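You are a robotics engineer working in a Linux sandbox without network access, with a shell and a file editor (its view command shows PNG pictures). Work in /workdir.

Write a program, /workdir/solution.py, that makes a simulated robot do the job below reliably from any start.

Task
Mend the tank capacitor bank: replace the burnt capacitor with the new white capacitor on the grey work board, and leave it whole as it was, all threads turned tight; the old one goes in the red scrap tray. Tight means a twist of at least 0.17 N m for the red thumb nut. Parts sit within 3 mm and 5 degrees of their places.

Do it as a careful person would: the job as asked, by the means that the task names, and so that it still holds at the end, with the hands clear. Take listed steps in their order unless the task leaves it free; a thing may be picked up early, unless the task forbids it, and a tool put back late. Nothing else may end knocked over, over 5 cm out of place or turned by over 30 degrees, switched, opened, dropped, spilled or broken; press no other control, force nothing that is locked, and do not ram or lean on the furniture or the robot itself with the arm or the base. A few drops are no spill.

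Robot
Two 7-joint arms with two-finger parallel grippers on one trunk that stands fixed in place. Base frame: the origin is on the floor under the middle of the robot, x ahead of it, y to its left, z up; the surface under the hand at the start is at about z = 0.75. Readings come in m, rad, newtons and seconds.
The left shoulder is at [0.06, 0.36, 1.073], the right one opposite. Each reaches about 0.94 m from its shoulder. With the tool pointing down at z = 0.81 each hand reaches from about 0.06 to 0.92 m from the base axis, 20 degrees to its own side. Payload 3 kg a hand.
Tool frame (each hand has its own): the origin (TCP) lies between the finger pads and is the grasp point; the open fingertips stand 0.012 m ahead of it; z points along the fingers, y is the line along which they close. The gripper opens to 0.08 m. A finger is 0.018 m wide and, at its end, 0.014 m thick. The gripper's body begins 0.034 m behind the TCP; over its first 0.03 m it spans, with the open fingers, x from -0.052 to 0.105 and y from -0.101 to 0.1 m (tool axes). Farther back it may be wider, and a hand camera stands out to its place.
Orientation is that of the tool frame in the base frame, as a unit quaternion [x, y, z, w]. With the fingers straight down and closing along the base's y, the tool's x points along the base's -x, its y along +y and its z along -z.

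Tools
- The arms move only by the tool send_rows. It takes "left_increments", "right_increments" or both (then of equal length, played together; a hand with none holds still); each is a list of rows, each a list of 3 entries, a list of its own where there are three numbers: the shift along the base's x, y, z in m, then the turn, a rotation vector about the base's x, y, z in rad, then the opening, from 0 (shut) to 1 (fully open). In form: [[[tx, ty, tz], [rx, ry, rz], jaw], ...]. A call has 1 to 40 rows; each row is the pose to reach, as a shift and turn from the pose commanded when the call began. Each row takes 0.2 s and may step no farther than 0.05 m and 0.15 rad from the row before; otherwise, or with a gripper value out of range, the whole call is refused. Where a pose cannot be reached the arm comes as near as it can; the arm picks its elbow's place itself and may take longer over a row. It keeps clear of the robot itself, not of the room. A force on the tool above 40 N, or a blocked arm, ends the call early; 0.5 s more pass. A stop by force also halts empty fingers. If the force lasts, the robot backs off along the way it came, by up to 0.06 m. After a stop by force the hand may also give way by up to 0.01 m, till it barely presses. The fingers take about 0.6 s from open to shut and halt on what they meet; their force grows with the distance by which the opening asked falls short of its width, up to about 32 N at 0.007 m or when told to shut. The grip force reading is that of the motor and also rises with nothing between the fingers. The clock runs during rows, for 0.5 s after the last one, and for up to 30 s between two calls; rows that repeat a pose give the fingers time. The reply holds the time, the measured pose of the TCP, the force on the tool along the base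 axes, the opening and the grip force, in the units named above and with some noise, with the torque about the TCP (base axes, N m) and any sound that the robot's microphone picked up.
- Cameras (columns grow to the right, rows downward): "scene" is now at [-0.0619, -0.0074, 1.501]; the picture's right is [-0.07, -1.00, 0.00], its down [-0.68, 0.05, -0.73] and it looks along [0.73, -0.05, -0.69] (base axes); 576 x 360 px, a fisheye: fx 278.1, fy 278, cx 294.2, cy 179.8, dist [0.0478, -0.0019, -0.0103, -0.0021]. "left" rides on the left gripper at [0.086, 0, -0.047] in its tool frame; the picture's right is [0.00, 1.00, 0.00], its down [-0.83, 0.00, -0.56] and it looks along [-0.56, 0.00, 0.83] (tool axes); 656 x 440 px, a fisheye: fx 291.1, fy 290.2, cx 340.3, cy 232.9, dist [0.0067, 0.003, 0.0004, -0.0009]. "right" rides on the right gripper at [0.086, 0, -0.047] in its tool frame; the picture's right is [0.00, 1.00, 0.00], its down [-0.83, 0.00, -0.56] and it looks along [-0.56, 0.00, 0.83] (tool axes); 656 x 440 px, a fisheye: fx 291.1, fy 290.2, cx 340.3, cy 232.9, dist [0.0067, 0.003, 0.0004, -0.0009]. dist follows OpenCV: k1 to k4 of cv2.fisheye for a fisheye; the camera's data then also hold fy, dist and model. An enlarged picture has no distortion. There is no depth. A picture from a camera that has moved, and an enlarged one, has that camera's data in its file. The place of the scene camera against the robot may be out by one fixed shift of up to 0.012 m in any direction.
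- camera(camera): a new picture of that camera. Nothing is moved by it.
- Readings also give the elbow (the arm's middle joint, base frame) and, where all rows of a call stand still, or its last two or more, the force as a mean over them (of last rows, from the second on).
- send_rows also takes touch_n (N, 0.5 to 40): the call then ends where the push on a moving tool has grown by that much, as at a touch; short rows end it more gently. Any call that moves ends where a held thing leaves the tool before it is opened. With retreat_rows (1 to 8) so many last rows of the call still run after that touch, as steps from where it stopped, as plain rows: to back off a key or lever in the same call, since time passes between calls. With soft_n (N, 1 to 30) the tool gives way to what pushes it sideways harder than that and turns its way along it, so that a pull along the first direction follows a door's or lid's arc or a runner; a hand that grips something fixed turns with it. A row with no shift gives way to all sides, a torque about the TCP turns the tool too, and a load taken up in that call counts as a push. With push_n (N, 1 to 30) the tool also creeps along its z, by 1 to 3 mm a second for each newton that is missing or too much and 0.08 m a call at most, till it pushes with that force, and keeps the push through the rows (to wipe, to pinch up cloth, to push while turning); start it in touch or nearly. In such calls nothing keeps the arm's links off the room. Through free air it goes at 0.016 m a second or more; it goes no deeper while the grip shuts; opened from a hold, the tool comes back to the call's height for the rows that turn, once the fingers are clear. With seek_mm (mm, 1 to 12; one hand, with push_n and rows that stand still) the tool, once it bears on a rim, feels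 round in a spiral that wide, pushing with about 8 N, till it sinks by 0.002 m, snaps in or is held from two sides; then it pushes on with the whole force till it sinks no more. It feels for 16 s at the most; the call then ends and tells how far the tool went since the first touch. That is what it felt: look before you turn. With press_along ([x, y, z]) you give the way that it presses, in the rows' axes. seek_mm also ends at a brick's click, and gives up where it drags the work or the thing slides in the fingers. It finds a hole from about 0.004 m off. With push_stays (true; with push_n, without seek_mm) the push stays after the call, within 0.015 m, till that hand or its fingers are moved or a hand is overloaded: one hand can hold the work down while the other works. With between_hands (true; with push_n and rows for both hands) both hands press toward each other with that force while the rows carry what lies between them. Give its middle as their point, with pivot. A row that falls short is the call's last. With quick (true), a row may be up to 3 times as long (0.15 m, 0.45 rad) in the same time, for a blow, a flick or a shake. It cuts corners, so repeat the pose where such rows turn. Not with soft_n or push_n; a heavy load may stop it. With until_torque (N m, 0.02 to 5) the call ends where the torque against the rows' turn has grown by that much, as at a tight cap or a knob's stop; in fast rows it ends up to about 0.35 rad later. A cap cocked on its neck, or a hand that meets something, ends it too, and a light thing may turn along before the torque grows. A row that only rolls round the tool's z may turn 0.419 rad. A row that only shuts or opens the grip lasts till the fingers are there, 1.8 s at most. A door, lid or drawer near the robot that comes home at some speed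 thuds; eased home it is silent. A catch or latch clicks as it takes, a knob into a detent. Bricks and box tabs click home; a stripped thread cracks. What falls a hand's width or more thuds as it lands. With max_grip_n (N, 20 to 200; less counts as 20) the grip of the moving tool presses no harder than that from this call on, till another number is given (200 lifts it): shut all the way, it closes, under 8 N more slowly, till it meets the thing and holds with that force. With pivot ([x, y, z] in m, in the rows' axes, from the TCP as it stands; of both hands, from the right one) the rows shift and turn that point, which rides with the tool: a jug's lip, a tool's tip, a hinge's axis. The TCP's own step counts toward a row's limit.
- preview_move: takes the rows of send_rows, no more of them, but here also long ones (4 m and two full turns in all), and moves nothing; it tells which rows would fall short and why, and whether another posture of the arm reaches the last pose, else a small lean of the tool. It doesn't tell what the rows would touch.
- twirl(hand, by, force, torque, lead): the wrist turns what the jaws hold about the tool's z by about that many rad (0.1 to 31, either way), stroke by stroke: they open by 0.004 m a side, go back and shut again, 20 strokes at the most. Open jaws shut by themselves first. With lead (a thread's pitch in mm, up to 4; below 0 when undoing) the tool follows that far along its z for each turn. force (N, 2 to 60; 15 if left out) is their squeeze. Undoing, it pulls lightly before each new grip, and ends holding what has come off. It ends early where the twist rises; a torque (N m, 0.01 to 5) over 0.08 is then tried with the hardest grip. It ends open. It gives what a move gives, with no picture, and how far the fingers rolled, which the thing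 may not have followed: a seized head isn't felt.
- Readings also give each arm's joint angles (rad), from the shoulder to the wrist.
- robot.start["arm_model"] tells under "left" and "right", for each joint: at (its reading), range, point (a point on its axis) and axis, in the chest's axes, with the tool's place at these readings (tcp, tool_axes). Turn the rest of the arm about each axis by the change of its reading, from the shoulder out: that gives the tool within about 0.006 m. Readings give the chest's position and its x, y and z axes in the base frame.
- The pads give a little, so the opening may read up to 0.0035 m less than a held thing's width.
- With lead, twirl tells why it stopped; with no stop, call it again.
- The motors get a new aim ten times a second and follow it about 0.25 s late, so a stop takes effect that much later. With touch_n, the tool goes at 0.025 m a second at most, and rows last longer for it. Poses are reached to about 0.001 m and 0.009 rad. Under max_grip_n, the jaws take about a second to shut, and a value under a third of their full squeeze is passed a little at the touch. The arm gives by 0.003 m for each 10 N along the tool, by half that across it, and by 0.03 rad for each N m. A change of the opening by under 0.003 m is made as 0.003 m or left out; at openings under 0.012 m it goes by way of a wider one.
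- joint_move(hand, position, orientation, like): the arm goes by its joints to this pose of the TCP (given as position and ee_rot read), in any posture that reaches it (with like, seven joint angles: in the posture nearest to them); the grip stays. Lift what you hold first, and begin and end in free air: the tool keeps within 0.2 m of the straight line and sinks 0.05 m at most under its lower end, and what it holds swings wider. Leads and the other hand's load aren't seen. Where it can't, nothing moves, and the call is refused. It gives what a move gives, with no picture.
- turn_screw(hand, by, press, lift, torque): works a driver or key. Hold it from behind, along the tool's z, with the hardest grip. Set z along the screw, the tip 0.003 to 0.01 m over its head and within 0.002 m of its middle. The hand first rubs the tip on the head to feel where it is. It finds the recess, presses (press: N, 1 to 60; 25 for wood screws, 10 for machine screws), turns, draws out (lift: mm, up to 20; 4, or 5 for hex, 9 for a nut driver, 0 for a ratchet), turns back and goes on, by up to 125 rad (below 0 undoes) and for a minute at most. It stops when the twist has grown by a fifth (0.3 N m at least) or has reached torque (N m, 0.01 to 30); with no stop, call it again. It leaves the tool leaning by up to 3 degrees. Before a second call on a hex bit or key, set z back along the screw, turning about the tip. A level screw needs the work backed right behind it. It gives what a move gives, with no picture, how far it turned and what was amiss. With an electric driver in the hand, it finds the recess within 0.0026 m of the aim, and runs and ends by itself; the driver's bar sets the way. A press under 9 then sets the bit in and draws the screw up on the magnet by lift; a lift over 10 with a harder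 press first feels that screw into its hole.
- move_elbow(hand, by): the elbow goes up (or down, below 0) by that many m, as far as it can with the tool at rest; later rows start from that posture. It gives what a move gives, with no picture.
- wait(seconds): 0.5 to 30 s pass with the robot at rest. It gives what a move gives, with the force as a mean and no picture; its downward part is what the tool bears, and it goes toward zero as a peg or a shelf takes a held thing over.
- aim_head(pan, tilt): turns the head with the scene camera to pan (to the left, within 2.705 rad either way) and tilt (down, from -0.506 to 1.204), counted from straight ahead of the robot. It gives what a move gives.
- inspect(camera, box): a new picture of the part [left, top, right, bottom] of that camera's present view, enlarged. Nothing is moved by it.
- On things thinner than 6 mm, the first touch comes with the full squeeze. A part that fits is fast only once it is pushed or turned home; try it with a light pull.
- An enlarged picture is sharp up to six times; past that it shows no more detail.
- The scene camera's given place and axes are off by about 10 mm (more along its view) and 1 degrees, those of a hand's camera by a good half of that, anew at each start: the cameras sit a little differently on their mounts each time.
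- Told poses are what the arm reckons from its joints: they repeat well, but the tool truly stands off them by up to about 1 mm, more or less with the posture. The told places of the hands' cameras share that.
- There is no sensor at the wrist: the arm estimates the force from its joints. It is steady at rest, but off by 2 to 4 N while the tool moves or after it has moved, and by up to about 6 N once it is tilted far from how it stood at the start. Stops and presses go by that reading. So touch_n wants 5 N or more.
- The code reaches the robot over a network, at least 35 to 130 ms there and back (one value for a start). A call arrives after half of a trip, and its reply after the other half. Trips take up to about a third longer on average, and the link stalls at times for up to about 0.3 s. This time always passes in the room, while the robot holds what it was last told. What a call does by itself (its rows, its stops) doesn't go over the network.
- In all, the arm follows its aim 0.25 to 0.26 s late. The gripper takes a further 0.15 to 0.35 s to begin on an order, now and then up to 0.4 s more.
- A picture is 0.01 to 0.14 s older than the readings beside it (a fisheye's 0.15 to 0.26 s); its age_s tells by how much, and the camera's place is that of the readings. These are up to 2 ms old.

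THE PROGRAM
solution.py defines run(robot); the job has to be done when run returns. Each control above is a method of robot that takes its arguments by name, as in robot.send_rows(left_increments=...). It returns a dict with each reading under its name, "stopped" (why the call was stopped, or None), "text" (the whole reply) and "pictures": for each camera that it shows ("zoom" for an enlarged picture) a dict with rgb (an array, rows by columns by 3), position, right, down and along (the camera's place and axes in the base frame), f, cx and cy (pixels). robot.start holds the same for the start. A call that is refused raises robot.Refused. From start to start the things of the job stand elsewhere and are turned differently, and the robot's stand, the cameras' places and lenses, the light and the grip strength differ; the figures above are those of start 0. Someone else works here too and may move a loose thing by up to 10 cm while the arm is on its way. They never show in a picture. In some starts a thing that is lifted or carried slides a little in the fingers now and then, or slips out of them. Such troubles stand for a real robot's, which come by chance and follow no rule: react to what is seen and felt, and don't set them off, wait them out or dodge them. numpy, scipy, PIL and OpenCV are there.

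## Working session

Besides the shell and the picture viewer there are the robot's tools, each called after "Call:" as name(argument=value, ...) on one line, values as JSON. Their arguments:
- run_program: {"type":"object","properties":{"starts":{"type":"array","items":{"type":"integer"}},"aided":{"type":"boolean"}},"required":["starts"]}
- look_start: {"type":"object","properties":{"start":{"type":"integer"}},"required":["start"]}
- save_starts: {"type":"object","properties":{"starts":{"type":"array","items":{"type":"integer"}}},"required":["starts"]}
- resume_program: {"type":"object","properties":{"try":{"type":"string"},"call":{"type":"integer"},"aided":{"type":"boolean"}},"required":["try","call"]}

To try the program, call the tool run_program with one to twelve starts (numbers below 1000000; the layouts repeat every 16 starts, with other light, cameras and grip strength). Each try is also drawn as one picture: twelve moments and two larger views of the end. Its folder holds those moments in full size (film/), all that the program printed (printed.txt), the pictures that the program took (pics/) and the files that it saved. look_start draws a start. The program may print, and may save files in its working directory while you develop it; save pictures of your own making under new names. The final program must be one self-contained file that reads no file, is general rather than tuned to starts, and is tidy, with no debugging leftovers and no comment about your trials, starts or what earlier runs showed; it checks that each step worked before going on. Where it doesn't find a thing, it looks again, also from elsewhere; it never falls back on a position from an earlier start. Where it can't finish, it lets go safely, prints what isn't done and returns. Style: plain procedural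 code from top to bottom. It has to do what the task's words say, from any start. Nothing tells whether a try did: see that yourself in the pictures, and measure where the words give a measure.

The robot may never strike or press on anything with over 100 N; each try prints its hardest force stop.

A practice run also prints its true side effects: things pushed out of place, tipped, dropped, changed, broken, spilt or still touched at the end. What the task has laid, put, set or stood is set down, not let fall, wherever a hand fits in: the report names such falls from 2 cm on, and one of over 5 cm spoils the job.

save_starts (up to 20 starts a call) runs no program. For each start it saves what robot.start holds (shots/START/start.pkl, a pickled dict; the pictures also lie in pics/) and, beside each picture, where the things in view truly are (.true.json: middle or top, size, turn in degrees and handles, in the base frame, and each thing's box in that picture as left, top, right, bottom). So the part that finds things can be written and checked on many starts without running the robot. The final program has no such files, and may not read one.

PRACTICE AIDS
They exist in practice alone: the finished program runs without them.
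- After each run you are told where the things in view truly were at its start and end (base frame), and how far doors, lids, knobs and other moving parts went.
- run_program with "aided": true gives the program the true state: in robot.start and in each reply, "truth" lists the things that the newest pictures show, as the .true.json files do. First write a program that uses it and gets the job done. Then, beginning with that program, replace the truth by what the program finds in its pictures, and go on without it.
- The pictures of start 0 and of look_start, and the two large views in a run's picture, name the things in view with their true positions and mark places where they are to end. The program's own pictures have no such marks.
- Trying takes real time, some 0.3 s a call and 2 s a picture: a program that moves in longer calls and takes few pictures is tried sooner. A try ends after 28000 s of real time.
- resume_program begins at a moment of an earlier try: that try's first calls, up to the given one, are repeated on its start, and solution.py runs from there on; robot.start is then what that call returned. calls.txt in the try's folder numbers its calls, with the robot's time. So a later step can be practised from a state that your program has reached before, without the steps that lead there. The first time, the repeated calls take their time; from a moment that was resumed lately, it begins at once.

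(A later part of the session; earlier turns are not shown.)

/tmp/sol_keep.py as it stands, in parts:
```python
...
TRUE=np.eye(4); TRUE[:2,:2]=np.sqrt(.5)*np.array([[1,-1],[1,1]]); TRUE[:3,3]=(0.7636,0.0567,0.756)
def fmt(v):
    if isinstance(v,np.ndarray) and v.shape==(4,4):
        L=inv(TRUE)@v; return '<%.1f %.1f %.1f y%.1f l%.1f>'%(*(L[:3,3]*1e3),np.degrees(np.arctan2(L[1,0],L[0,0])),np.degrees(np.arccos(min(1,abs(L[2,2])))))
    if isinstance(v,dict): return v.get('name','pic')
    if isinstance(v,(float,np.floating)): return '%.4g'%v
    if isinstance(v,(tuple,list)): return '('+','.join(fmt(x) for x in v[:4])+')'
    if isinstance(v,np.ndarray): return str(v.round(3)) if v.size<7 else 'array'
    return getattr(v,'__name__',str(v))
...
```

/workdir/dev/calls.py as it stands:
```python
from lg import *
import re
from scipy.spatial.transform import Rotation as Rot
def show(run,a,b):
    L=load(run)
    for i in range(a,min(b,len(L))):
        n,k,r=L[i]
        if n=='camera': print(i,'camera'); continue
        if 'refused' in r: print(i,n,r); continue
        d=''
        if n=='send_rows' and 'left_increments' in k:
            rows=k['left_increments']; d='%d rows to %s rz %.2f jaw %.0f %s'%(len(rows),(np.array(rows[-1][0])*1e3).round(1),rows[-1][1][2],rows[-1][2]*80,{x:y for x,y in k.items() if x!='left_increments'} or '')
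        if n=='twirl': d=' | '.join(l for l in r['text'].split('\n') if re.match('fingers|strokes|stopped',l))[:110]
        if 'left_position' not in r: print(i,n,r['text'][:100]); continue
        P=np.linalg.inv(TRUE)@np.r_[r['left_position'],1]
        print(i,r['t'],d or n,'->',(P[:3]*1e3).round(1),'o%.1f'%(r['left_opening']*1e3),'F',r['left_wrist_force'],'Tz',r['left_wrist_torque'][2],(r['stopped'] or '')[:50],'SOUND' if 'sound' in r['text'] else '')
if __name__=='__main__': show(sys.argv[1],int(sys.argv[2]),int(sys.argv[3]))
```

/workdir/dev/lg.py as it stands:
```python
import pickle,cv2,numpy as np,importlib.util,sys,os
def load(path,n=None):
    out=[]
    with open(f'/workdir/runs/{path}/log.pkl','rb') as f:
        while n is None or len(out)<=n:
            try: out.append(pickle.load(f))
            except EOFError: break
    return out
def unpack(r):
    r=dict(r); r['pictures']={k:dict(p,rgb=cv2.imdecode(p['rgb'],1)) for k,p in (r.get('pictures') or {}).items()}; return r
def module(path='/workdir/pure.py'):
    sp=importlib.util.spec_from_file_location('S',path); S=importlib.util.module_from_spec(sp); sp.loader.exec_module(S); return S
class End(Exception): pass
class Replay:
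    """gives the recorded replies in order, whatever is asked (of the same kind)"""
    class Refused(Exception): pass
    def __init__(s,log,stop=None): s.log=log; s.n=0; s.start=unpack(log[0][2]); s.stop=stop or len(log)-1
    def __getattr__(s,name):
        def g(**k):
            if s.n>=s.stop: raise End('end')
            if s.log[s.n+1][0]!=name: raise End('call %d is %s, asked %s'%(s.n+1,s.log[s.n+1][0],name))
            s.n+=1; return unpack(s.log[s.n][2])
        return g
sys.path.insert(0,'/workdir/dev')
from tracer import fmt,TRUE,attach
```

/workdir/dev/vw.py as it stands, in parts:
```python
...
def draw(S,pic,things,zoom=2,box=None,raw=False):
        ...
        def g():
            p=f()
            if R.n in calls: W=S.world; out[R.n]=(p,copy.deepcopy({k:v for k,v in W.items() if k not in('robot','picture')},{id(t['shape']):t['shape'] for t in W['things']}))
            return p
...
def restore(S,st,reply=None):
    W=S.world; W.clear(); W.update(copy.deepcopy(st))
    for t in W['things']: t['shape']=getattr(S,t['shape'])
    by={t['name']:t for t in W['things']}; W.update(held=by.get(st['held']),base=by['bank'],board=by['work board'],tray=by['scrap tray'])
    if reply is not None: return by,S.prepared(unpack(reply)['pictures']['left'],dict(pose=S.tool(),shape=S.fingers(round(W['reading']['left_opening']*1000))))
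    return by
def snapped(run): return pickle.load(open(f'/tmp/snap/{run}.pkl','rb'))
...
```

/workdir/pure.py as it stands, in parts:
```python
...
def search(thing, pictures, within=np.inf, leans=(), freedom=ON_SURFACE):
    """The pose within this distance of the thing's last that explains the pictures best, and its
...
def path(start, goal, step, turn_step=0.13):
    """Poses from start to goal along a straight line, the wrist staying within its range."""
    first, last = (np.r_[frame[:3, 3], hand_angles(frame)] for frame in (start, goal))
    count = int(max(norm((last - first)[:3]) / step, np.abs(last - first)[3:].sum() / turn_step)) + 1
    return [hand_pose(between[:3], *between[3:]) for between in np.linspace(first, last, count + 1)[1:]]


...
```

```bash
cd /workdir/dev && python3 calls.py 016_start17 318 335 | cut -c1-220; python3 - <<'E'
from lg import *
L=load('016_start17')
for i in (326,327,328,329): print(i,L[i][0],L[i][2]['text'][:900].replace('\n',' | '))
E
echo; python3 calls.py 016_start39 222 233 | cut -c1-220
```

```text
318 581.0 3 rows to [ 0.  0. 30.] rz 0.00 jaw 36  -> [ 85.4  -1.8 131.5] o36.7 F [1.2, -0.9, -0.8] Tz 0.02  
319 582.3 3 rows to [-0.4 -0.5 10.1] rz 0.00 jaw 36  -> [ 84.5  -2.2 141.1] o36.7 F [0.5, -1.5, -1.1] Tz -0.08  
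320 camera
321 583.7 3 rows to [1.  0.9 0.5] rz 0.00 jaw 36  -> [ 85.8  -2.4 141.5] o36.7 F [0.2, -1.8, 1.7] Tz -0.13  
322 camera
323 585.2 3 rows to [-0.3  0.3 -9.9] rz 0.00 jaw 36  -> [ 85.3  -2.1 131.4] o36.7 F [0.1, 2.3, 1.5] Tz 0.02  
324 587.0 6 rows to [  0.    0.  -29.8] rz -0.00 jaw 36 {'touch_n': 7} -> [ 85.2  -1.9 101.6] o36.7 F [1.5, -2.3, 0.5] Tz 0.11  
325 591.2 16 rows to [-0.  -0.  -1.2] rz -5.40 jaw 0  -> [ 86.1  -1.7 100.6] o23.5 F [0.1, 0.7, -0.3] Tz 0.07  
326 594.2 9 rows to [0.  0.  0.3] rz 2.70 jaw 36  -> [ 85.5  -2.1 101.6] o36.7 F [0.8, -1.4, -0.7] Tz 0.05  
327 602.0 fingers rolled: 1.501 | strokes: 2 -> [ 84.8  -0.6 102. ] o37.5 F [-0.3, -1.0, -2.0] Tz -0.03  
328 605.4 13 rows to [0. 0. 0.] rz 4.20 jaw 36  -> [ 84.9  -0.8 102.3] o37.5 F [0.6, -0.8, -0.5] Tz 0.02  
329 609.8 16 rows to [-0.  -0.  -1.2] rz -5.40 jaw 0  -> [ 85.   -2.8 101.7] o0.0 F [2.5, -1.0, -1.8] Tz -0.05 stopped in row 15 (left hand): the held thing left 
330 611.2 1 rows to [0. 0. 0.] rz 0.00 jaw 12  -> [ 85.1  -3.  101.7] o11.9 F [1.3, -1.9, -0.5] Tz -0.08  
331 613.6 9 rows to [ 0.   0.  42.4] rz -0.00 jaw 12 {'touch_n': 20} -> [ 84.9  -2.6 144.4] o11.9 F [0.5, -0.8, -2.2] Tz -0.15  
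332 615.0 3 rows to [ 0.   0.  99.7] rz 0.00 jaw 12  -> [ 83.9  -0.4 222.9] o11.9 F [0.0, -1.8, 0.1] Tz -0.06  
326 send_rows t: 594.2 | left_position: [0.8255, 0.1157, 0.8576] | left_ee_rot: [0.546, 0.838, 0.001, 0.001] | left_wrist_force: [0.8, -1.4, -0.7] | left_wrist_torque: [0.23, 0.28, 0.05] | left_opening: 0.0367 | left_finger_force: 0.2 | left_joint angles: [0.267, 1.208, 0.105, 0.689, -0.105, 1.246, -0.819] | left_elbow: [0.371, 0.2661, 1.1079] | right_position: [0.4197, -0.3604, 1.1] | right_ee_rot: [0.0, 1.0, 0.0, -0.001] | right_wrist_force: [-1.0, -0.7, 0.3] | right_wrist_torque: [0.08, 0.01, -0.17] | right_opening: 0.0799 | right_finger_force: 0.1 | right_joint angles: [0.124, -0.616, -0.11, 2.578, -0.068, 1.18, 0.059] | right_elbow: [-0.0539, -0.3831, 1.378] | left joints allow a turn about the tool's z of: [2.967, -2.967] | chest position: [0.0001, -0.0001, 1.073] | chest axes: [[1.0, 0.0, -0.0001], [0.0, 1.0, 0.0001], [0.0001, -0.0001, 1.0]] | head pan, tilt: [0.464, 0.867]
327 twirl t: 602.0 | left_position: [0.824, 0.1162, 0.858] | left_ee_rot: [0.971, 0.239, 0.0, 0.0] | left_wrist_force: [-0.3, -1.0, -2.0] | left_mean force: [-1.15, -0.35, -2.13] | left_wrist_torque: [0.14, -0.07, -0.03] | left_opening: 0.0375 | left_finger_force: 0.1 | left_joint angles: [0.192, 1.211, 0.288, 0.703, -0.284, 1.253, -2.269] | left_elbow: [0.3731, 0.2749, 1.1102] | right_position: [0.4196, -0.3603, 1.1001] | right_ee_rot: [0.0, 1.0, 0.0, -0.001] | right_wrist_force: [-1.1, -1.4, 0.5] | right_mean force: [-1.1, -1.4, 0.63] | right_wrist_torque: [0.19, 0.04, -0.15] | right_opening: 0.0799 | right_finger_force: 0.0 | right_joint angles: [0.124, -0.616, -0.11, 2.578, -0.068, 1.18, 0.059] | right_elbow: [-0.0539, -0.3831, 1.378] | chest position: [-0.0, -0.0, 1.073] | chest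 axes: [[1.0, 0.0, 0.0], [0.0, 1.0, 0.0], [0.0, 0.0, 1.0]] | head pan, tilt: [0.464, 0.867] | fingers rolled: 1.501 | strokes: 2
328 send_rows t: 605.4 | left_position: [0.8242, 0.1162, 0.8583] | left_ee_rot: [-0.699, 0.715, -0.001, 0.0] | left_wrist_force: [0.6, -0.8, -0.5] | left_wrist_torque: [0.13, 0.12, 0.02] | left_opening: 0.0375 | left_finger_force: 0.0 | left_joint angles: [0.4, 1.199, -0.22, 0.717, 0.218, 1.239, 1.794] | left_elbow: [0.3648, 0.2511, 1.113] | right_position: [0.4196, -0.3603, 1.1] | right_ee_rot: [0.0, 1.0, 0.0, -0.001] | right_wrist_force: [-0.6, -1.4, 1.7] | right_wrist_torque: [0.25, 0.03, -0.13] | right_opening: 0.0799 | right_finger_force: 0.1 | right_joint angles: [0.124, -0.616, -0.11, 2.578, -0.068, 1.18, 0.059] | right_elbow: [-0.0539, -0.3831, 1.378] | left joints allow a turn about the tool's z of: [5.585, -0.349] | chest position: [-0.0, -0.0, 1.073] | chest axes: [[1.0, 0.0, 0.0], [0.0, 1.0, 0.0], [0.0, 0.0, 1.0]] | head pan, tilt: [0.464, 0.867]
329 send_rows t: 609.8 | left_position: [0.8257, 0.1148, 0.8577] | left_ee_rot: [0.993, -0.122, 0.005, -0.001] | left_wrist_force: [2.5, -1.0, -1.8] | left_wrist_torque: [0.31, 0.05, -0.05] | left_opening: 0.0 | left_finger_force: 28.5 | left_joint angles: [0.157, 1.227, 0.384, 0.7, -0.384, 1.253, -2.971] | left_elbow: [0.3742, 0.2792, 1.1081] | right_position: [0.4196, -0.3603, 1.1001] | right_ee_rot: [0.0, 1.0, 0.0, -0.001] | right_wrist_force: [-1.4, -0.7, 1.5] | right_wrist_torque: [0.13, -0.04, -0.17] | right_opening: 0.0799 | right_finger_force: 0.1 | right_joint angles: [0.124, -0.616, -0.11, 2.578, -0.068, 1.18, 0.059] | right_elbow: [-0.0539, -0.3831, 1.378] | left joints allow a turn about the tool's z of: [0.698, -5.236] | chest position: [-0.0, -0.0, 1.073] | chest axes: [[1.0,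 0.0, -0.0001], [0.0, 1.0, 0.0], [0.0001, 0.0, 1.0]] | head pan, tilt: [0.464, 0.867] | stopped in row 15 (left hand): the held thing left the tool; the com

222 405.0 11 rows to [-53.7 172.7 -32. ] rz 0.80 jaw 62  -> [ -0.8 157.8  74.7] o62.1 F [2.0, -1.7, -1.1] Tz -0.01  
223 camera
224 406.4 3 rows to [  1.4  -1.4 -33.2] rz 0.00 jaw 62  -> [ -0.4 156.3  41.9] o62.1 F [0.4, -3.8, -0.1] Tz -0.05  
225 408.4 7 rows to [  0.    0.  -30.4] rz -0.00 jaw 62 {'touch_n': 7} -> [ -0.4 155.7  11.5] o62.1 F [1.4, -0.7, -1.1] Tz -0.16  
226 410.1 1 rows to [0. 0. 0.] rz 0.00 jaw 0  -> [ -0.4 155.8  11.5] o49.3 F [1.4, -0.7, -1.3] Tz -0.13  
227 411.1 2 rows to [0.  0.  5.5] rz 0.00 jaw 0 {'touch_n': 15} -> [ -0.2 156.2  16.2] o49.3 F [1.4, -0.4, -3.1] Tz -0.15  
228 413.3 12 rows to [ 111.5 -110.9  114.3] rz -0.00 jaw 0  -> [ -0.4  73.8 131. ] o35.5 F [1.1, -1.1, -1.0] Tz -0.05 stopped in row 8 (left hand): the held thing left  
229 414.9 1 rows to [0. 0. 0.] rz 0.00 jaw 62  -> [ -0.3  73.1 131.4] o62.4 F [0.6, -0.3, -0.9] Tz -0.03  
230 416.1 3 rows to [ 0.  0. 30.] rz 0.00 jaw 62  -> [ -0.5  73.8 161.1] o62.4 F [1.3, 0.0, -2.8] Tz 0.07  
231 418.2 wait -> [ -0.5  73.8 160.9] o62.4 F [1.3, 0.0, -2.8] Tz 0.07  
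232 419.4 3 rows to [0.1 0.1 2.9] rz -0.01 jaw 62  -> [ -0.4  73.2 163.9] o62.4 F [1.2, -1.5, -1.6] Tz 0.14  
```

View /workdir/runs/016_start39/pics/233_left.png

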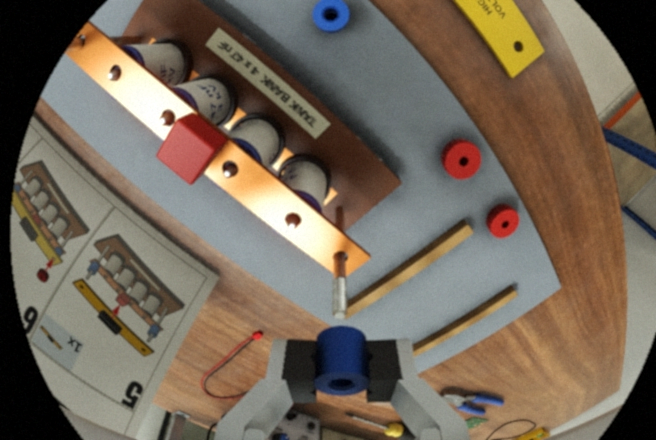

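```bash
cd /workdir/dev && cat /tmp/snap016.txt; for r in 016_start24 016_start41; do a=$(grep -m1 "> tighten" ../runs/$r/trace.txt | awk '{print $2}'); python3 calls.py $r $a 400 | grep -E "rz -5.4|rolled" | cut -c1-230; sed -n '/> run_down/,$p' ../runs/$r/trace.txt | grep -E "track_bank|>  ?(run|tig)" | cut -c1-70; done
```

```text
016_start16 412 412
016_start17 332 332
294 541.0 16 rows to [-0.  -0.  -1.2] rz -5.40 jaw 0  -> [85.1  6.7 99.9] o23.9 F [-1.7, 3.7, 2.6] Tz -0.04  
296 551.2 fingers rolled: 1.501 | strokes: 2 -> [ 83.9   7.8 101. ] o37.6 F [0.2, 0.7, 0.6] Tz -0.2  
298 558.9 16 rows to [-0.  -0.  -1.2] rz -5.40 jaw 0  -> [ 84.3   7.2 100.9] o23.6 F [0.8, -2.1, 1.2] Tz 0.13  
300 574.1 fingers rolled: 0.017 | strokes: 2 | stopped: the twist at the wrist rose to the torque asked for -> [85.8  8.3 99.8] o37.6 F [0.3, 0.9, 0.9] Tz -0.12 the twist at the wrist rose to the torque asked fo 
306 587.5 16 rows to [-0.  -0.  -1.2] rz -5.40 jaw 0  -> [-83.5   3.9 101.3] o23.9 F [2.3, 2.5, 0.1] Tz 0.01  
308 599.8 fingers rolled: 1.501 | strokes: 2 -> [-84.4   4.9 101.4] o37.8 F [0.8, 1.2, 1.7] Tz -0.12  
310 607.2 16 rows to [-0.  -0.  -1.2] rz -5.40 jaw 0  -> [-84.2   5.2 100.1] o23.9 F [0.4, 2.0, 1.4] Tz 0.28  
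312 622.7 fingers rolled: 0.017 | strokes: 2 | stopped: the twist at the wrist rose to the torque asked for -> [-84.5   4.7 100.4] o37.0 F [2.0, 0.6, 1.7] Tz -0.19 the twist at the wrist rose to the torque asked fo 
319 637.2 16 rows to [-0.  -0.  -1.2] rz -5.40 jaw 0  -> [83.2  3.8 99.7] o23.8 F [1.2, 0.5, 1.0] Tz 0.24  
321 652.8 fingers rolled: 0.035 | strokes: 2 | stopped: the twist at the wrist rose to the torque asked for -> [ 83.7   3.6 100.6] o37.4 F [0.0, 1.2, 1.5] Tz -0.11 the twist at the wrist rose to the torque asked fo 
327 666.3 16 rows to [-0.  -0.  -1.2] rz -5.40 jaw 0  -> [-84.9   6.9 100.2] o23.9 F [1.7, -0.5, 1.7] Tz 0.35  
329 681.8 fingers rolled: 0.017 | strokes: 2 | stopped: the twist at the wrist rose to the torque asked for -> [-85.3   7.1 100.2] o37.6 F [2.3, 1.5, 2.1] Tz 0.02 the twist at the wrist rose to the torque asked fo 
 421.7 251 > run_down nut 1
 426.2 253    track_bank = 1 <-0.2 1.3 -0.0 y-0.0 l0.0> 1
 473.3 268    track_bank = 1 <-0.5 1.6 -0.0 y-0.5 l0.0> 1
 473.3 268 > run_down nut 2
 475.4 270    track_bank = 1 <-0.6 1.9 -0.0 y-0.5 l0.0> 1
 531.1 287    track_bank = 1 <0.6 4.7 -0.0 y0.9 l0.0> 1
 532.4 289    track_bank = 1 <0.6 4.7 -0.0 y0.9 l0.0> 1
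 532.4 289 > tighten nut 2
 533.6 291    track_bank = 1 <0.6 4.7 -0.0 y0.9 l0.0> 1
 575.3 301 > tighten nut 1
 580.3 303    track_bank = 1 <0.0 5.0 -0.0 y0.6 l0.0> 1
 623.8 313 > tighten nut 2
 630.0 316    track_bank = 1 <-0.9 5.4 -0.0 y-0.5 l0.0> 1
 653.9 322 > tighten nut 1
 658.9 324    track_bank = 1 <-0.8 5.1 -0.0 y-1.2 l0.0> 1
293 578.9 16 rows to [-0.  -0.  -1.2] rz -5.40 jaw 0  -> [85.6  0.7 99.6] o23.5 F [-6.9, 2.6, 1.1] Tz 0.05  
295 599.7 fingers rolled: 1.065 | strokes: 3 | stopped: the twist at the wrist rose to the torque asked for -> [ 86.3  -0.9 100.2] o37.5 F [-1.4, 1.2, -2.1] Tz -0.05 the twist at the wrist rose to the torque asked fo 
297 607.2 16 rows to [-0.  -0.  -1.2] rz -5.40 jaw 0  -> [85.9 -0.8 99.1] o24.0 F [-1.4, 1.3, 1.0] Tz 0.17  
299 622.7 fingers rolled: 0.017 | strokes: 2 | stopped: the twist at the wrist rose to the torque asked for -> [ 86.4  -0.3 100.8] o38.1 F [0.5, 0.6, -0.9] Tz 0.02 the twist at the wrist rose to the torque asked fo 
305 636.6 16 rows to [-0.  -0.  -1.2] rz -5.40 jaw 0  -> [-82.    2.3 100.7] o24.0 F [-2.8, 1.9, 2.3] Tz 0.15  
307 648.7 fingers rolled: 1.501 | strokes: 2 -> [-81.7   2.1  99.4] o37.8 F [-0.7, 0.7, -0.7] Tz 0.03  
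309 656.2 16 rows to [-0.  -0.  -1.2] rz -5.40 jaw 0  -> [-82.1   3.   99.5] o23.5 F [-3.0, 2.3, 0.1] Tz 0.51  
311 671.8 fingers rolled: 0.017 | strokes: 2 | stopped: the twist at the wrist rose to the torque asked for -> [-82.6   1.8  99.6] o37.5 F [-1.4, 0.1, -0.3] Tz 0.1 the twist at the wrist rose to the torque asked fo 
318 687.1 16 rows to [-0.  -0.  -1.2] rz -5.40 jaw 0  -> [85.9 -2.2 99.7] o24.0 F [-0.3, -4.0, -1.9] Tz 0.26  
320 703.3 fingers rolled: 0.0 | strokes: 2 | stopped: the twist at the wrist rose to the torque asked for -> [86.3 -1.2 99.8] o38.1 F [-0.1, 2.1, -1.2] Tz 0.01 the twist at the wrist rose to the torque asked fo 
326 717.2 16 rows to [-0.  -0.  -1.2] rz -5.40 jaw 0  -> [-82.1   3.5  99.6] o23.5 F [0.0, -2.8, 0.1] Tz 0.3  
328 732.5 fingers rolled: 0.017 | strokes: 2 | stopped: the twist at the wrist rose to the torque asked for -> [-83.2   4.3 100.2] o37.5 F [-1.2, 0.4, 0.6] Tz 0.02 the twist at the wrist rose to the torque asked fo 
 457.2 252 > run_down nut 1
 461.8 254    track_bank = 1 <1.8 -0.3 -0.3 y-0.6 l0.0> 1
 510.9 269    track_bank = 1 <1.5 -0.6 -0.3 y-0.4 l0.0> 1
 510.9 269 > run_down nut 2
 513.1 271    track_bank = 1 <1.6 -0.1 -0.3 y-0.4 l0.0> 1
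 570.3 288    track_bank = 0.9779 <2.0 -0.2 -0.3 y-0.6 l0.0> 0.9779
 570.3 288 > tighten nut 2
 571.5 290    track_bank = 0.9786 <1.6 -0.3 -0.3 y-0.5 l0.0> 0.9786
 624.0 300 > tighten nut 1
 629.0 302    track_bank = 1 <2.3 0.1 -0.3 y-1.3 l0.0> 1
 673.1 312 > tighten nut 2
 679.3 315    track_bank = 1 <2.2 0.9 -0.3 y-1.6 l0.0> 1
 704.5 321 > tighten nut 1
 709.6 323    track_bank = 1 <2.6 0.8 -0.3 y-2.3 l0.0> 1
```

```bash
cd /workdir/dev && cat > t38.py <<'E'
from lg import *
import glob,re
for run in sorted(glob.glob('/workdir/runs/01[36]_*')):
    run=os.path.basename(run); tr=open(f'/workdir/runs/{run}/trace.txt').read()
    m=re.search(r' (\d+) > tighten',tr)
    if not m: continue
    L=load(run); o=[]
    for i in range(int(m[1]),len(L)):
        n,k,r=L[i]
        if n=='camera':
            T=r['truth']; T=T['things'] if isinstance(T,dict) else T
            b=[t for t in T if t['name']=='capacitor bank base']; ns=sorted([t for t in T if t['name']=='red thumb nut'],key=lambda t:-t['centre'][0])
            s='[%s]'%' '.join('%s%d'%('F' if t['centre'][0]>0.76 else 'N',(t['yaw']-b[0]['yaw'])%360) for t in ns) if b else '[]'
            if not o or o[-1]!=s: o.append(s)
        elif n=='twirl': o.append('tw%.1f%s'%(float(re.search(r'rolled: (\S+)',r['text'])[1]),'!' if r['stopped'] else ''))
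        elif n=='send_rows' and k['left_increments'][-1][1][2]<-5 and k['left_increments'][-1][2]==0: o.append('S%.2f'%r['left_wrist_torque'][2])
    print(run[4:],*o)
E
python3 t38.py
```

```text
start16 [F176 N129] S-0.04 tw0.6! S0.08 tw0.0! [F142 N129] S0.34 tw0.0! [F143 N192] S0.25 tw0.0! [F142 N192] S0.12 tw0.0!
start19 [F177 N76] S0.14 tw1.5 S0.09 tw0.0! [F105 N77] S0.19 tw1.5 S0.22 tw0.0! [F105 N190] S-0.17 tw0.0! [F106 N190] S0.19 tw0.0!
start21 [F170 N89] S0.17 tw1.5 S0.07 tw0.0! [F103 N88] S0.19 tw1.5 S0.25 tw0.0! [F103 N201] S0.21 tw0.0! [F103 N201] S0.50 tw0.0!
start22 [F177 N138] S0.13 tw0.7! S0.27 tw0.0! [F143 N139] S0.37 tw0.0! [F143 N201] S0.34 tw0.0! [F142 N201] S0.43 tw0.0!
start26 [F175 N109] S-0.11 tw0.8! S0.25 tw0.0! [F141 N109] S0.29 tw0.0! [F142 N168] S0.49 tw0.0! [F141 N168] S0.37 tw0.0!
start27 [F123 N79] S-0.07 tw1.5 S0.27 tw0.0! [F53 N81] S-0.03 tw1.5 S0.18 tw0.0! [F53 N187] S0.20 tw0.0! [F53 N188] S0.10 tw0.0!
start28 [F170 N142] S-0.12 tw0.5! S0.12 tw0.0! [F135 N142] S0.31 tw0.0! [F135 N203] S0.21 tw0.0! [F134 N203] S0.47 tw0.0!
start31 [F171 N142] S0.08 tw0.5! S0.12 tw0.0! [F139 N142] S0.48 tw0.0! [F139 N203] S0.25 tw0.0! [F139 N203] S0.52 tw0.0!
start16 [F178 N127] S-0.08 tw0.7! S0.16 tw0.0! [F143 N127] S0.40 tw0.0! [F142 N190] S0.35 tw0.0! [F143 N190] S0.02 tw0.0!
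start17 [F176 N75] S0.07 tw1.5 S-0.05
start21 [F175 N129] S0.02 tw0.8! S0.30 tw0.0! [F141 N129] S0.31 tw0.1! [F141 N187] S0.16 tw0.0! [F140 N187] S0.11 tw0.0!
start22 [F177 N76] S0.06 tw0.7! S0.38 tw0.0! [F144 N76] S0.49 tw0.0! [F144 N135] S0.54 tw0.0! [F144 N135] S0.58 tw0.0!
start24 [F160 N89] S-0.04 tw1.5 S0.13 tw0.0! [F82 N89] S0.01 tw1.5 S0.28 tw0.0! [F82 N208] S0.24 tw0.0! [F82 N208] S0.35 tw0.0!
start30 [F171 N90] S0.05 tw1.5 S0.36 tw0.0! [F91 N91] S0.09 tw1.0! S0.37 tw0.0! [F91 N200] S0.20 tw0.0! [F91 N200] S0.36 tw0.0!
start34 [F173 N125] S0.07 tw0.7! S0.24 tw0.0! [F143 N126] S0.07 tw0.0! [F143 N188] S0.24 tw0.0! [F142 N188] S0.09 tw0.0!
start35 [F199 N188] S0.20 tw0.5! S0.20 tw0.0! [F173 N189] S0.23 tw0.0! [F173 N249] S0.33 tw0.0! [F173 N249] S0.02 tw0.0!
start36 [F177 N104] S-0.05 tw0.8! S0.23 tw0.0! [F143 N104] S0.61 tw0.0! [F143 N162] S0.29 tw0.0! [F143 N163] S0.44 tw0.0!
start41 [F177 N24] S0.05 tw1.1! S0.17 tw0.0! [F102 N28] S0.15 tw1.5 S0.51 tw0.0! [F101 N133] S0.26 tw0.0! [F102 N134] S0.30 tw0.0!
start43 [F177 N142] S0.02 tw0.8! S0.50 tw0.0! [F143 N141] S0.47 tw0.4! S0.37 tw0.0! [F143 N205] S0.35 tw0.0! [F143 N206] S0.45 tw0.4! S0.27 tw0.0!
```

```bash
cd /workdir/dev && cat /tmp/snap016.txt; cat > t39.py <<'E'
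from vw import *
S=module(); ims=[]
for c in (233,237,245,247):
    kind,i,st,x=[s for s in snapped('016_start39') if s[0]=='pic' and s[1]==c][0]
    by,p=restore(S,st,x); g=by['guard']; g['pose']=None
    T=x['truth']; T=T['things'] if isinstance(T,dict) else T; print([t for t in T if 'guard' in t['name']])
    f,sh=S.search(g,[p]); print(fmt(f),sh); g['pose']=f
    ims.append(draw(S,p,[g],zoom=1))
cv2.imwrite('/tmp/x.png',np.vstack([np.hstack(ims[:2]),np.hstack(ims[2:])]))
E
sleep 240; cat /tmp/snap016.txt; python3 t39.py
```

```text
016_start16 412 412
016_start17 332 332
016_start22 369 369
016_start21 350 350
016_start24 333 333
016_start30 340 340
016_start34 356 356
016_start35 340 340
016_start36 355 355
016_start39 250 250
016_start41 332 332
016_start43 324 324
016_start16 412 412
016_start17 332 332
016_start22 369 369
016_start21 350 350
016_start24 333 333
016_start30 340 340
016_start34 356 356
016_start35 340 340
016_start36 355 355
016_start39 250 250
016_start41 332 332
016_start43 324 324
[{'name': 'yellow guard', 'centre': [0.669, 0.143, 0.761], 'size': [0.196, 0.034, 0.019], 'yaw': -126.0, 'tilt': 124, 'foot_top_z': [0.742, 0.781]}]
<-6.6 131.4 -6.0 y11.8 l0.0> 0.2603759765625
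[{'name': 'yellow guard', 'centre': [0.669, 0.143, 0.761], 'size': [0.196, 0.034, 0.019], 'yaw': -126.0, 'tilt': 124, 'foot_top_z': [0.742, 0.781]}]
<-8.5 126.8 -6.0 y8.7 l0.0> 0.3615478515625
[{'name': 'yellow guard', 'centre': [0.669, 0.143, 0.761], 'size': [0.196, 0.034, 0.019], 'yaw': -126.0, 'tilt': 124, 'foot_top_z': [0.742, 0.781]}]
<0.3 162.6 -6.0 y8.8 l0.0> 0.3912588488765774
[{'name': 'yellow guard', 'centre': [0.669, 0.143, 0.761], 'size': [0.196, 0.034, 0.019], 'yaw': -126.0, 'tilt': 124, 'foot_top_z': [0.742, 0.781]}]
<-33.9 156.9 -6.0 y-171.1 l0.0> 0.38257925515543245
```

View /tmp/x.png

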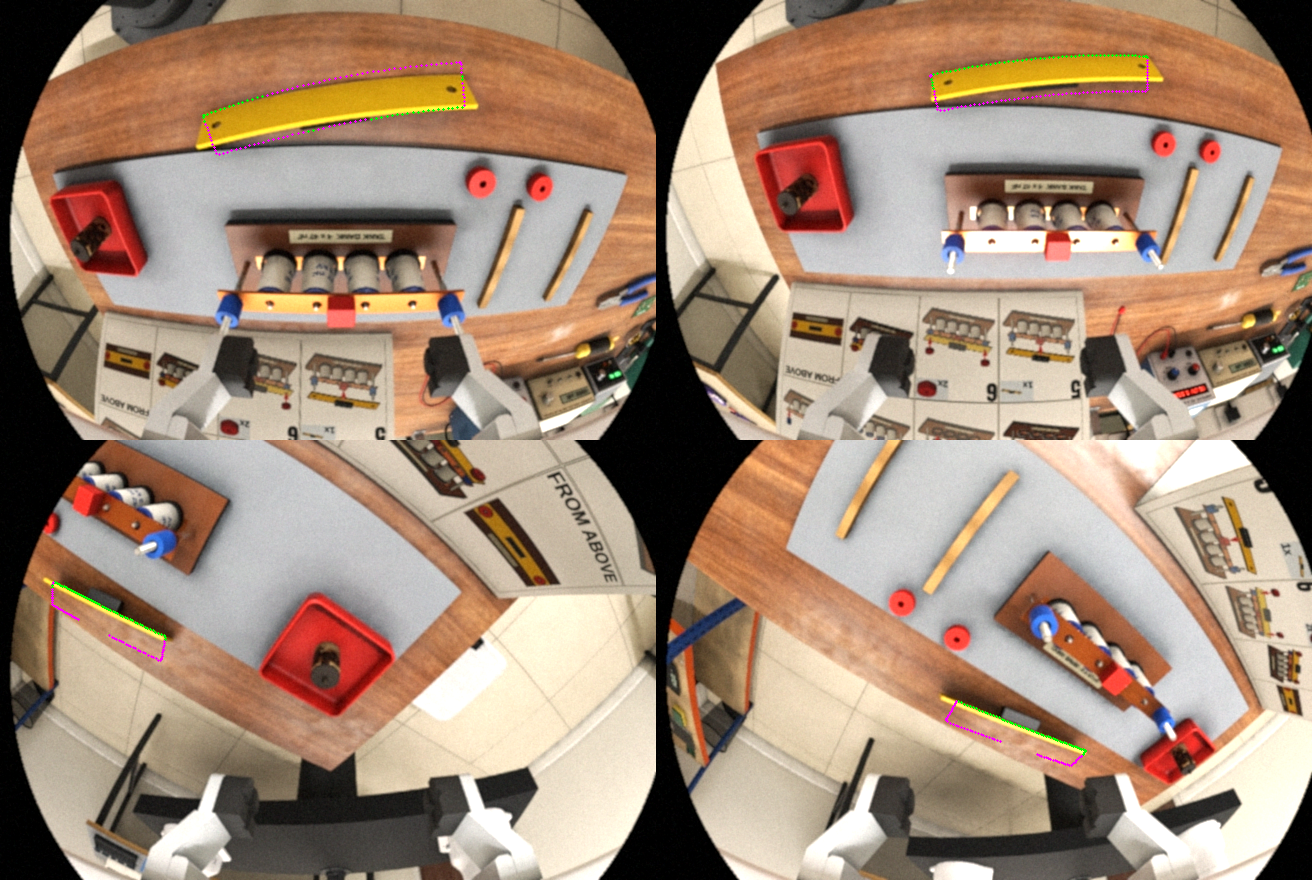

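```bash
cd /workdir/dev && cat > t40.py <<'E'
from lg import *
import glob,re
inv=np.linalg.inv
for run in sorted(glob.glob('/workdir/runs/01[2-9]_*')+glob.glob('/workdir/runs/02*_*')):
    run=os.path.basename(run)
    if not os.path.exists(f'/workdir/runs/{run}/log.pkl') or 'slipped' not in open(f'/workdir/runs/{run}/printed.txt').read(): continue
    L=load(run); tr=open(f'/workdir/runs/{run}/trace.txt').read()
    for m in re.finditer(r' (\d+) > find (.*)',tr):
        c=int(m[1]); i=max(j for j in range(c) if L[j][2].get('stopped') and 'left the tool' in L[j][2]['stopped'])
        r=L[i][2]; P=(inv(TRUE)@np.r_[r['left_position'],1])[:3]*1e3; P0=(inv(TRUE)@np.r_[L[i-1][2].get('left_position',[0,0,0]),1])[:3]*1e3
        print(run,m[2],i,'from',P0.round(),'at',P.round(),r['stopped'][:22],'of',len(L[i][1]['left_increments']),re.findall('sound.*',r['text']))
        key={'guard':'guard','nut':'nut','sleeve':'sleeve','bus':'bus bar','new':'white cap','burnt':'burnt'}[m[2].split()[0]]
        for j in range(c,c+6):
            if L[j][0]=='camera':
                T=L[j][2]['truth']; T=T['things'] if isinstance(T,dict) else T
                print('    ',[((inv(TRUE)@np.r_[t['centre'],1])[:3]*1e3).round().tolist()+[t['yaw']+135,t.get('tilt')] for t in T if key in t['name']]); break
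E
python3 t40.py; for f in /tmp/m/f/*.txt; do echo "$f: $(grep -E 'VERDICT|Stopped|DROP|MOVED|CRASH' "$f" | tr '\n' ' ' | sed 's/Not done.*VERDICT/V/' | cut -c1-200)"; done
```

```text
013_start16 guard 76 from [  2.  -1. 122.] at [  0. 159. 125.] stopped in row 9 (left of 13 []
     [[1.0, 141.0, 3.0, 1.0, 0]]
013_start24 sleeve 2 102 from [ 84.   2. 123.] at [-48.  78.  33.] stopped in row 12 (lef of 13 []
     [[-48.0, 78.0, 9.0, 42.0, 0], [-0.0, 77.0, 9.0, -5.0, 0]]
013_start24 bus bar 173 from [  2. 121.  20.] at [  1. 121.  93.] stopped in row 3 (left of 11 []
     [[2.0, 117.0, 2.0, 1.0, 0]]
016_start17 guard 76 from [ 1. -2. 98.] at [  1.  -2. 123.] stopped in row 5 (left of 5 []
     [[0.0, -1.0, 90.0, 0.0, 0]]
016_start39 nut 1 36 from [ 87.  67. 127.] at [113.  78. 126.] stopped in row 4 (left of 9 []
     [[84.0, -0.0, 91.0, 0.0, 0], [103.0, 73.0, 6.0, 232.0, 0]]
016_start39 guard 228 from [ -0. 156.  16.] at [ -0.  74. 131.] stopped in row 8 (left of 12 []
     [[-6.0, 128.0, 5.0, 9.0, 124]]
/tmp/m/f/0 124 drop10=lie.txt:    [mock 370] DROP sleeve1 lie [-105.  149.    3.] yaw -16 Stopped: the sleeve 2 does not go where it belongs. V ['guard', 'sleeve0', 'nut0', 'sleeve1', 'nut1'] t 520 own cpu 18 pictures 56 
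/tmp/m/f/1 1.txt: VERDICT ok t 714 own cpu 10 pictures 57 
/tmp/m/f/1 12 move=new after=6.txt:    [mock 301] MOVED new [-27. -69.   0.] VERDICT ok t 707 own cpu 11 pictures 59 
/tmp/m/f/14 13 move=tray after=6.txt:    [mock 312] MOVED tray [-186.   31.    0.] VERDICT ['burnt'] t 714 own cpu 11 pictures 60 
/tmp/m/f/14 2.txt: VERDICT ok t 709 own cpu 10 pictures 56 
/tmp/m/f/2 9 drop11=lie.txt:    [mock 382] DROP sleeve0 lie [-34. 182.   7.] yaw 33 Stopped: the fingers cannot get round the sleeve 1. V ['guard', 'sleeve0', 'nut0', 'nut1'] t 400 own cpu 10 pictures 39 
/tmp/m/f/3 5 drop4=lie.txt:    [mock 246] DROP sleeve0 lie [-146.   74.    9.] yaw -102 Stopped: the sleeve 1 does not go where it belongs. V ['guard', 'sleeve0', 'nut0', 'nut1'] t 578 own cpu 22 pictures 67 
/tmp/m/f/4 11 move=new after=6.txt:    [mock 328] MOVED new [125.  40.   0.] VERDICT ok t 721 own cpu 11 pictures 63 
/tmp/m/f/5 6 drop8=lie.txt:    [mock 321] DROP new lie [-326.   17.   13.] yaw 178 Stopped: there is no place to put the new capacitor down. V ['bar', 'guard', 'sleeve0', 'nut0', 'sleeve1', 'nut1', 'new'] t 363 own cpu 12 pictur
/tmp/m/f/6 7 drop7=lie.txt:    [mock 304] DROP burnt lie [-112.  114.   13.] yaw -19 VERDICT ok t 725 own cpu 14 pictures 59 
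/tmp/m/f/7 8 drop5=lie.txt:    [mock 265] DROP sleeve1 lie [214.  67.   9.] yaw -139 Stopped: the fingers cannot get round the sleeve 2. V ['guard', 'sleeve0', 'nut0', 'sleeve1', 'nut1', 'new', 'burnt'] t 283 own cpu 7 pictures 
/tmp/m/f/9 10 move=base after=3.txt:    [mock 241] MOVED base [-17.  45.   0.] Stopped: the fingers cannot get round the nut 1. V ['nut0', 'nut1 loose'] t 467 own cpu 12 pictures 49 
```

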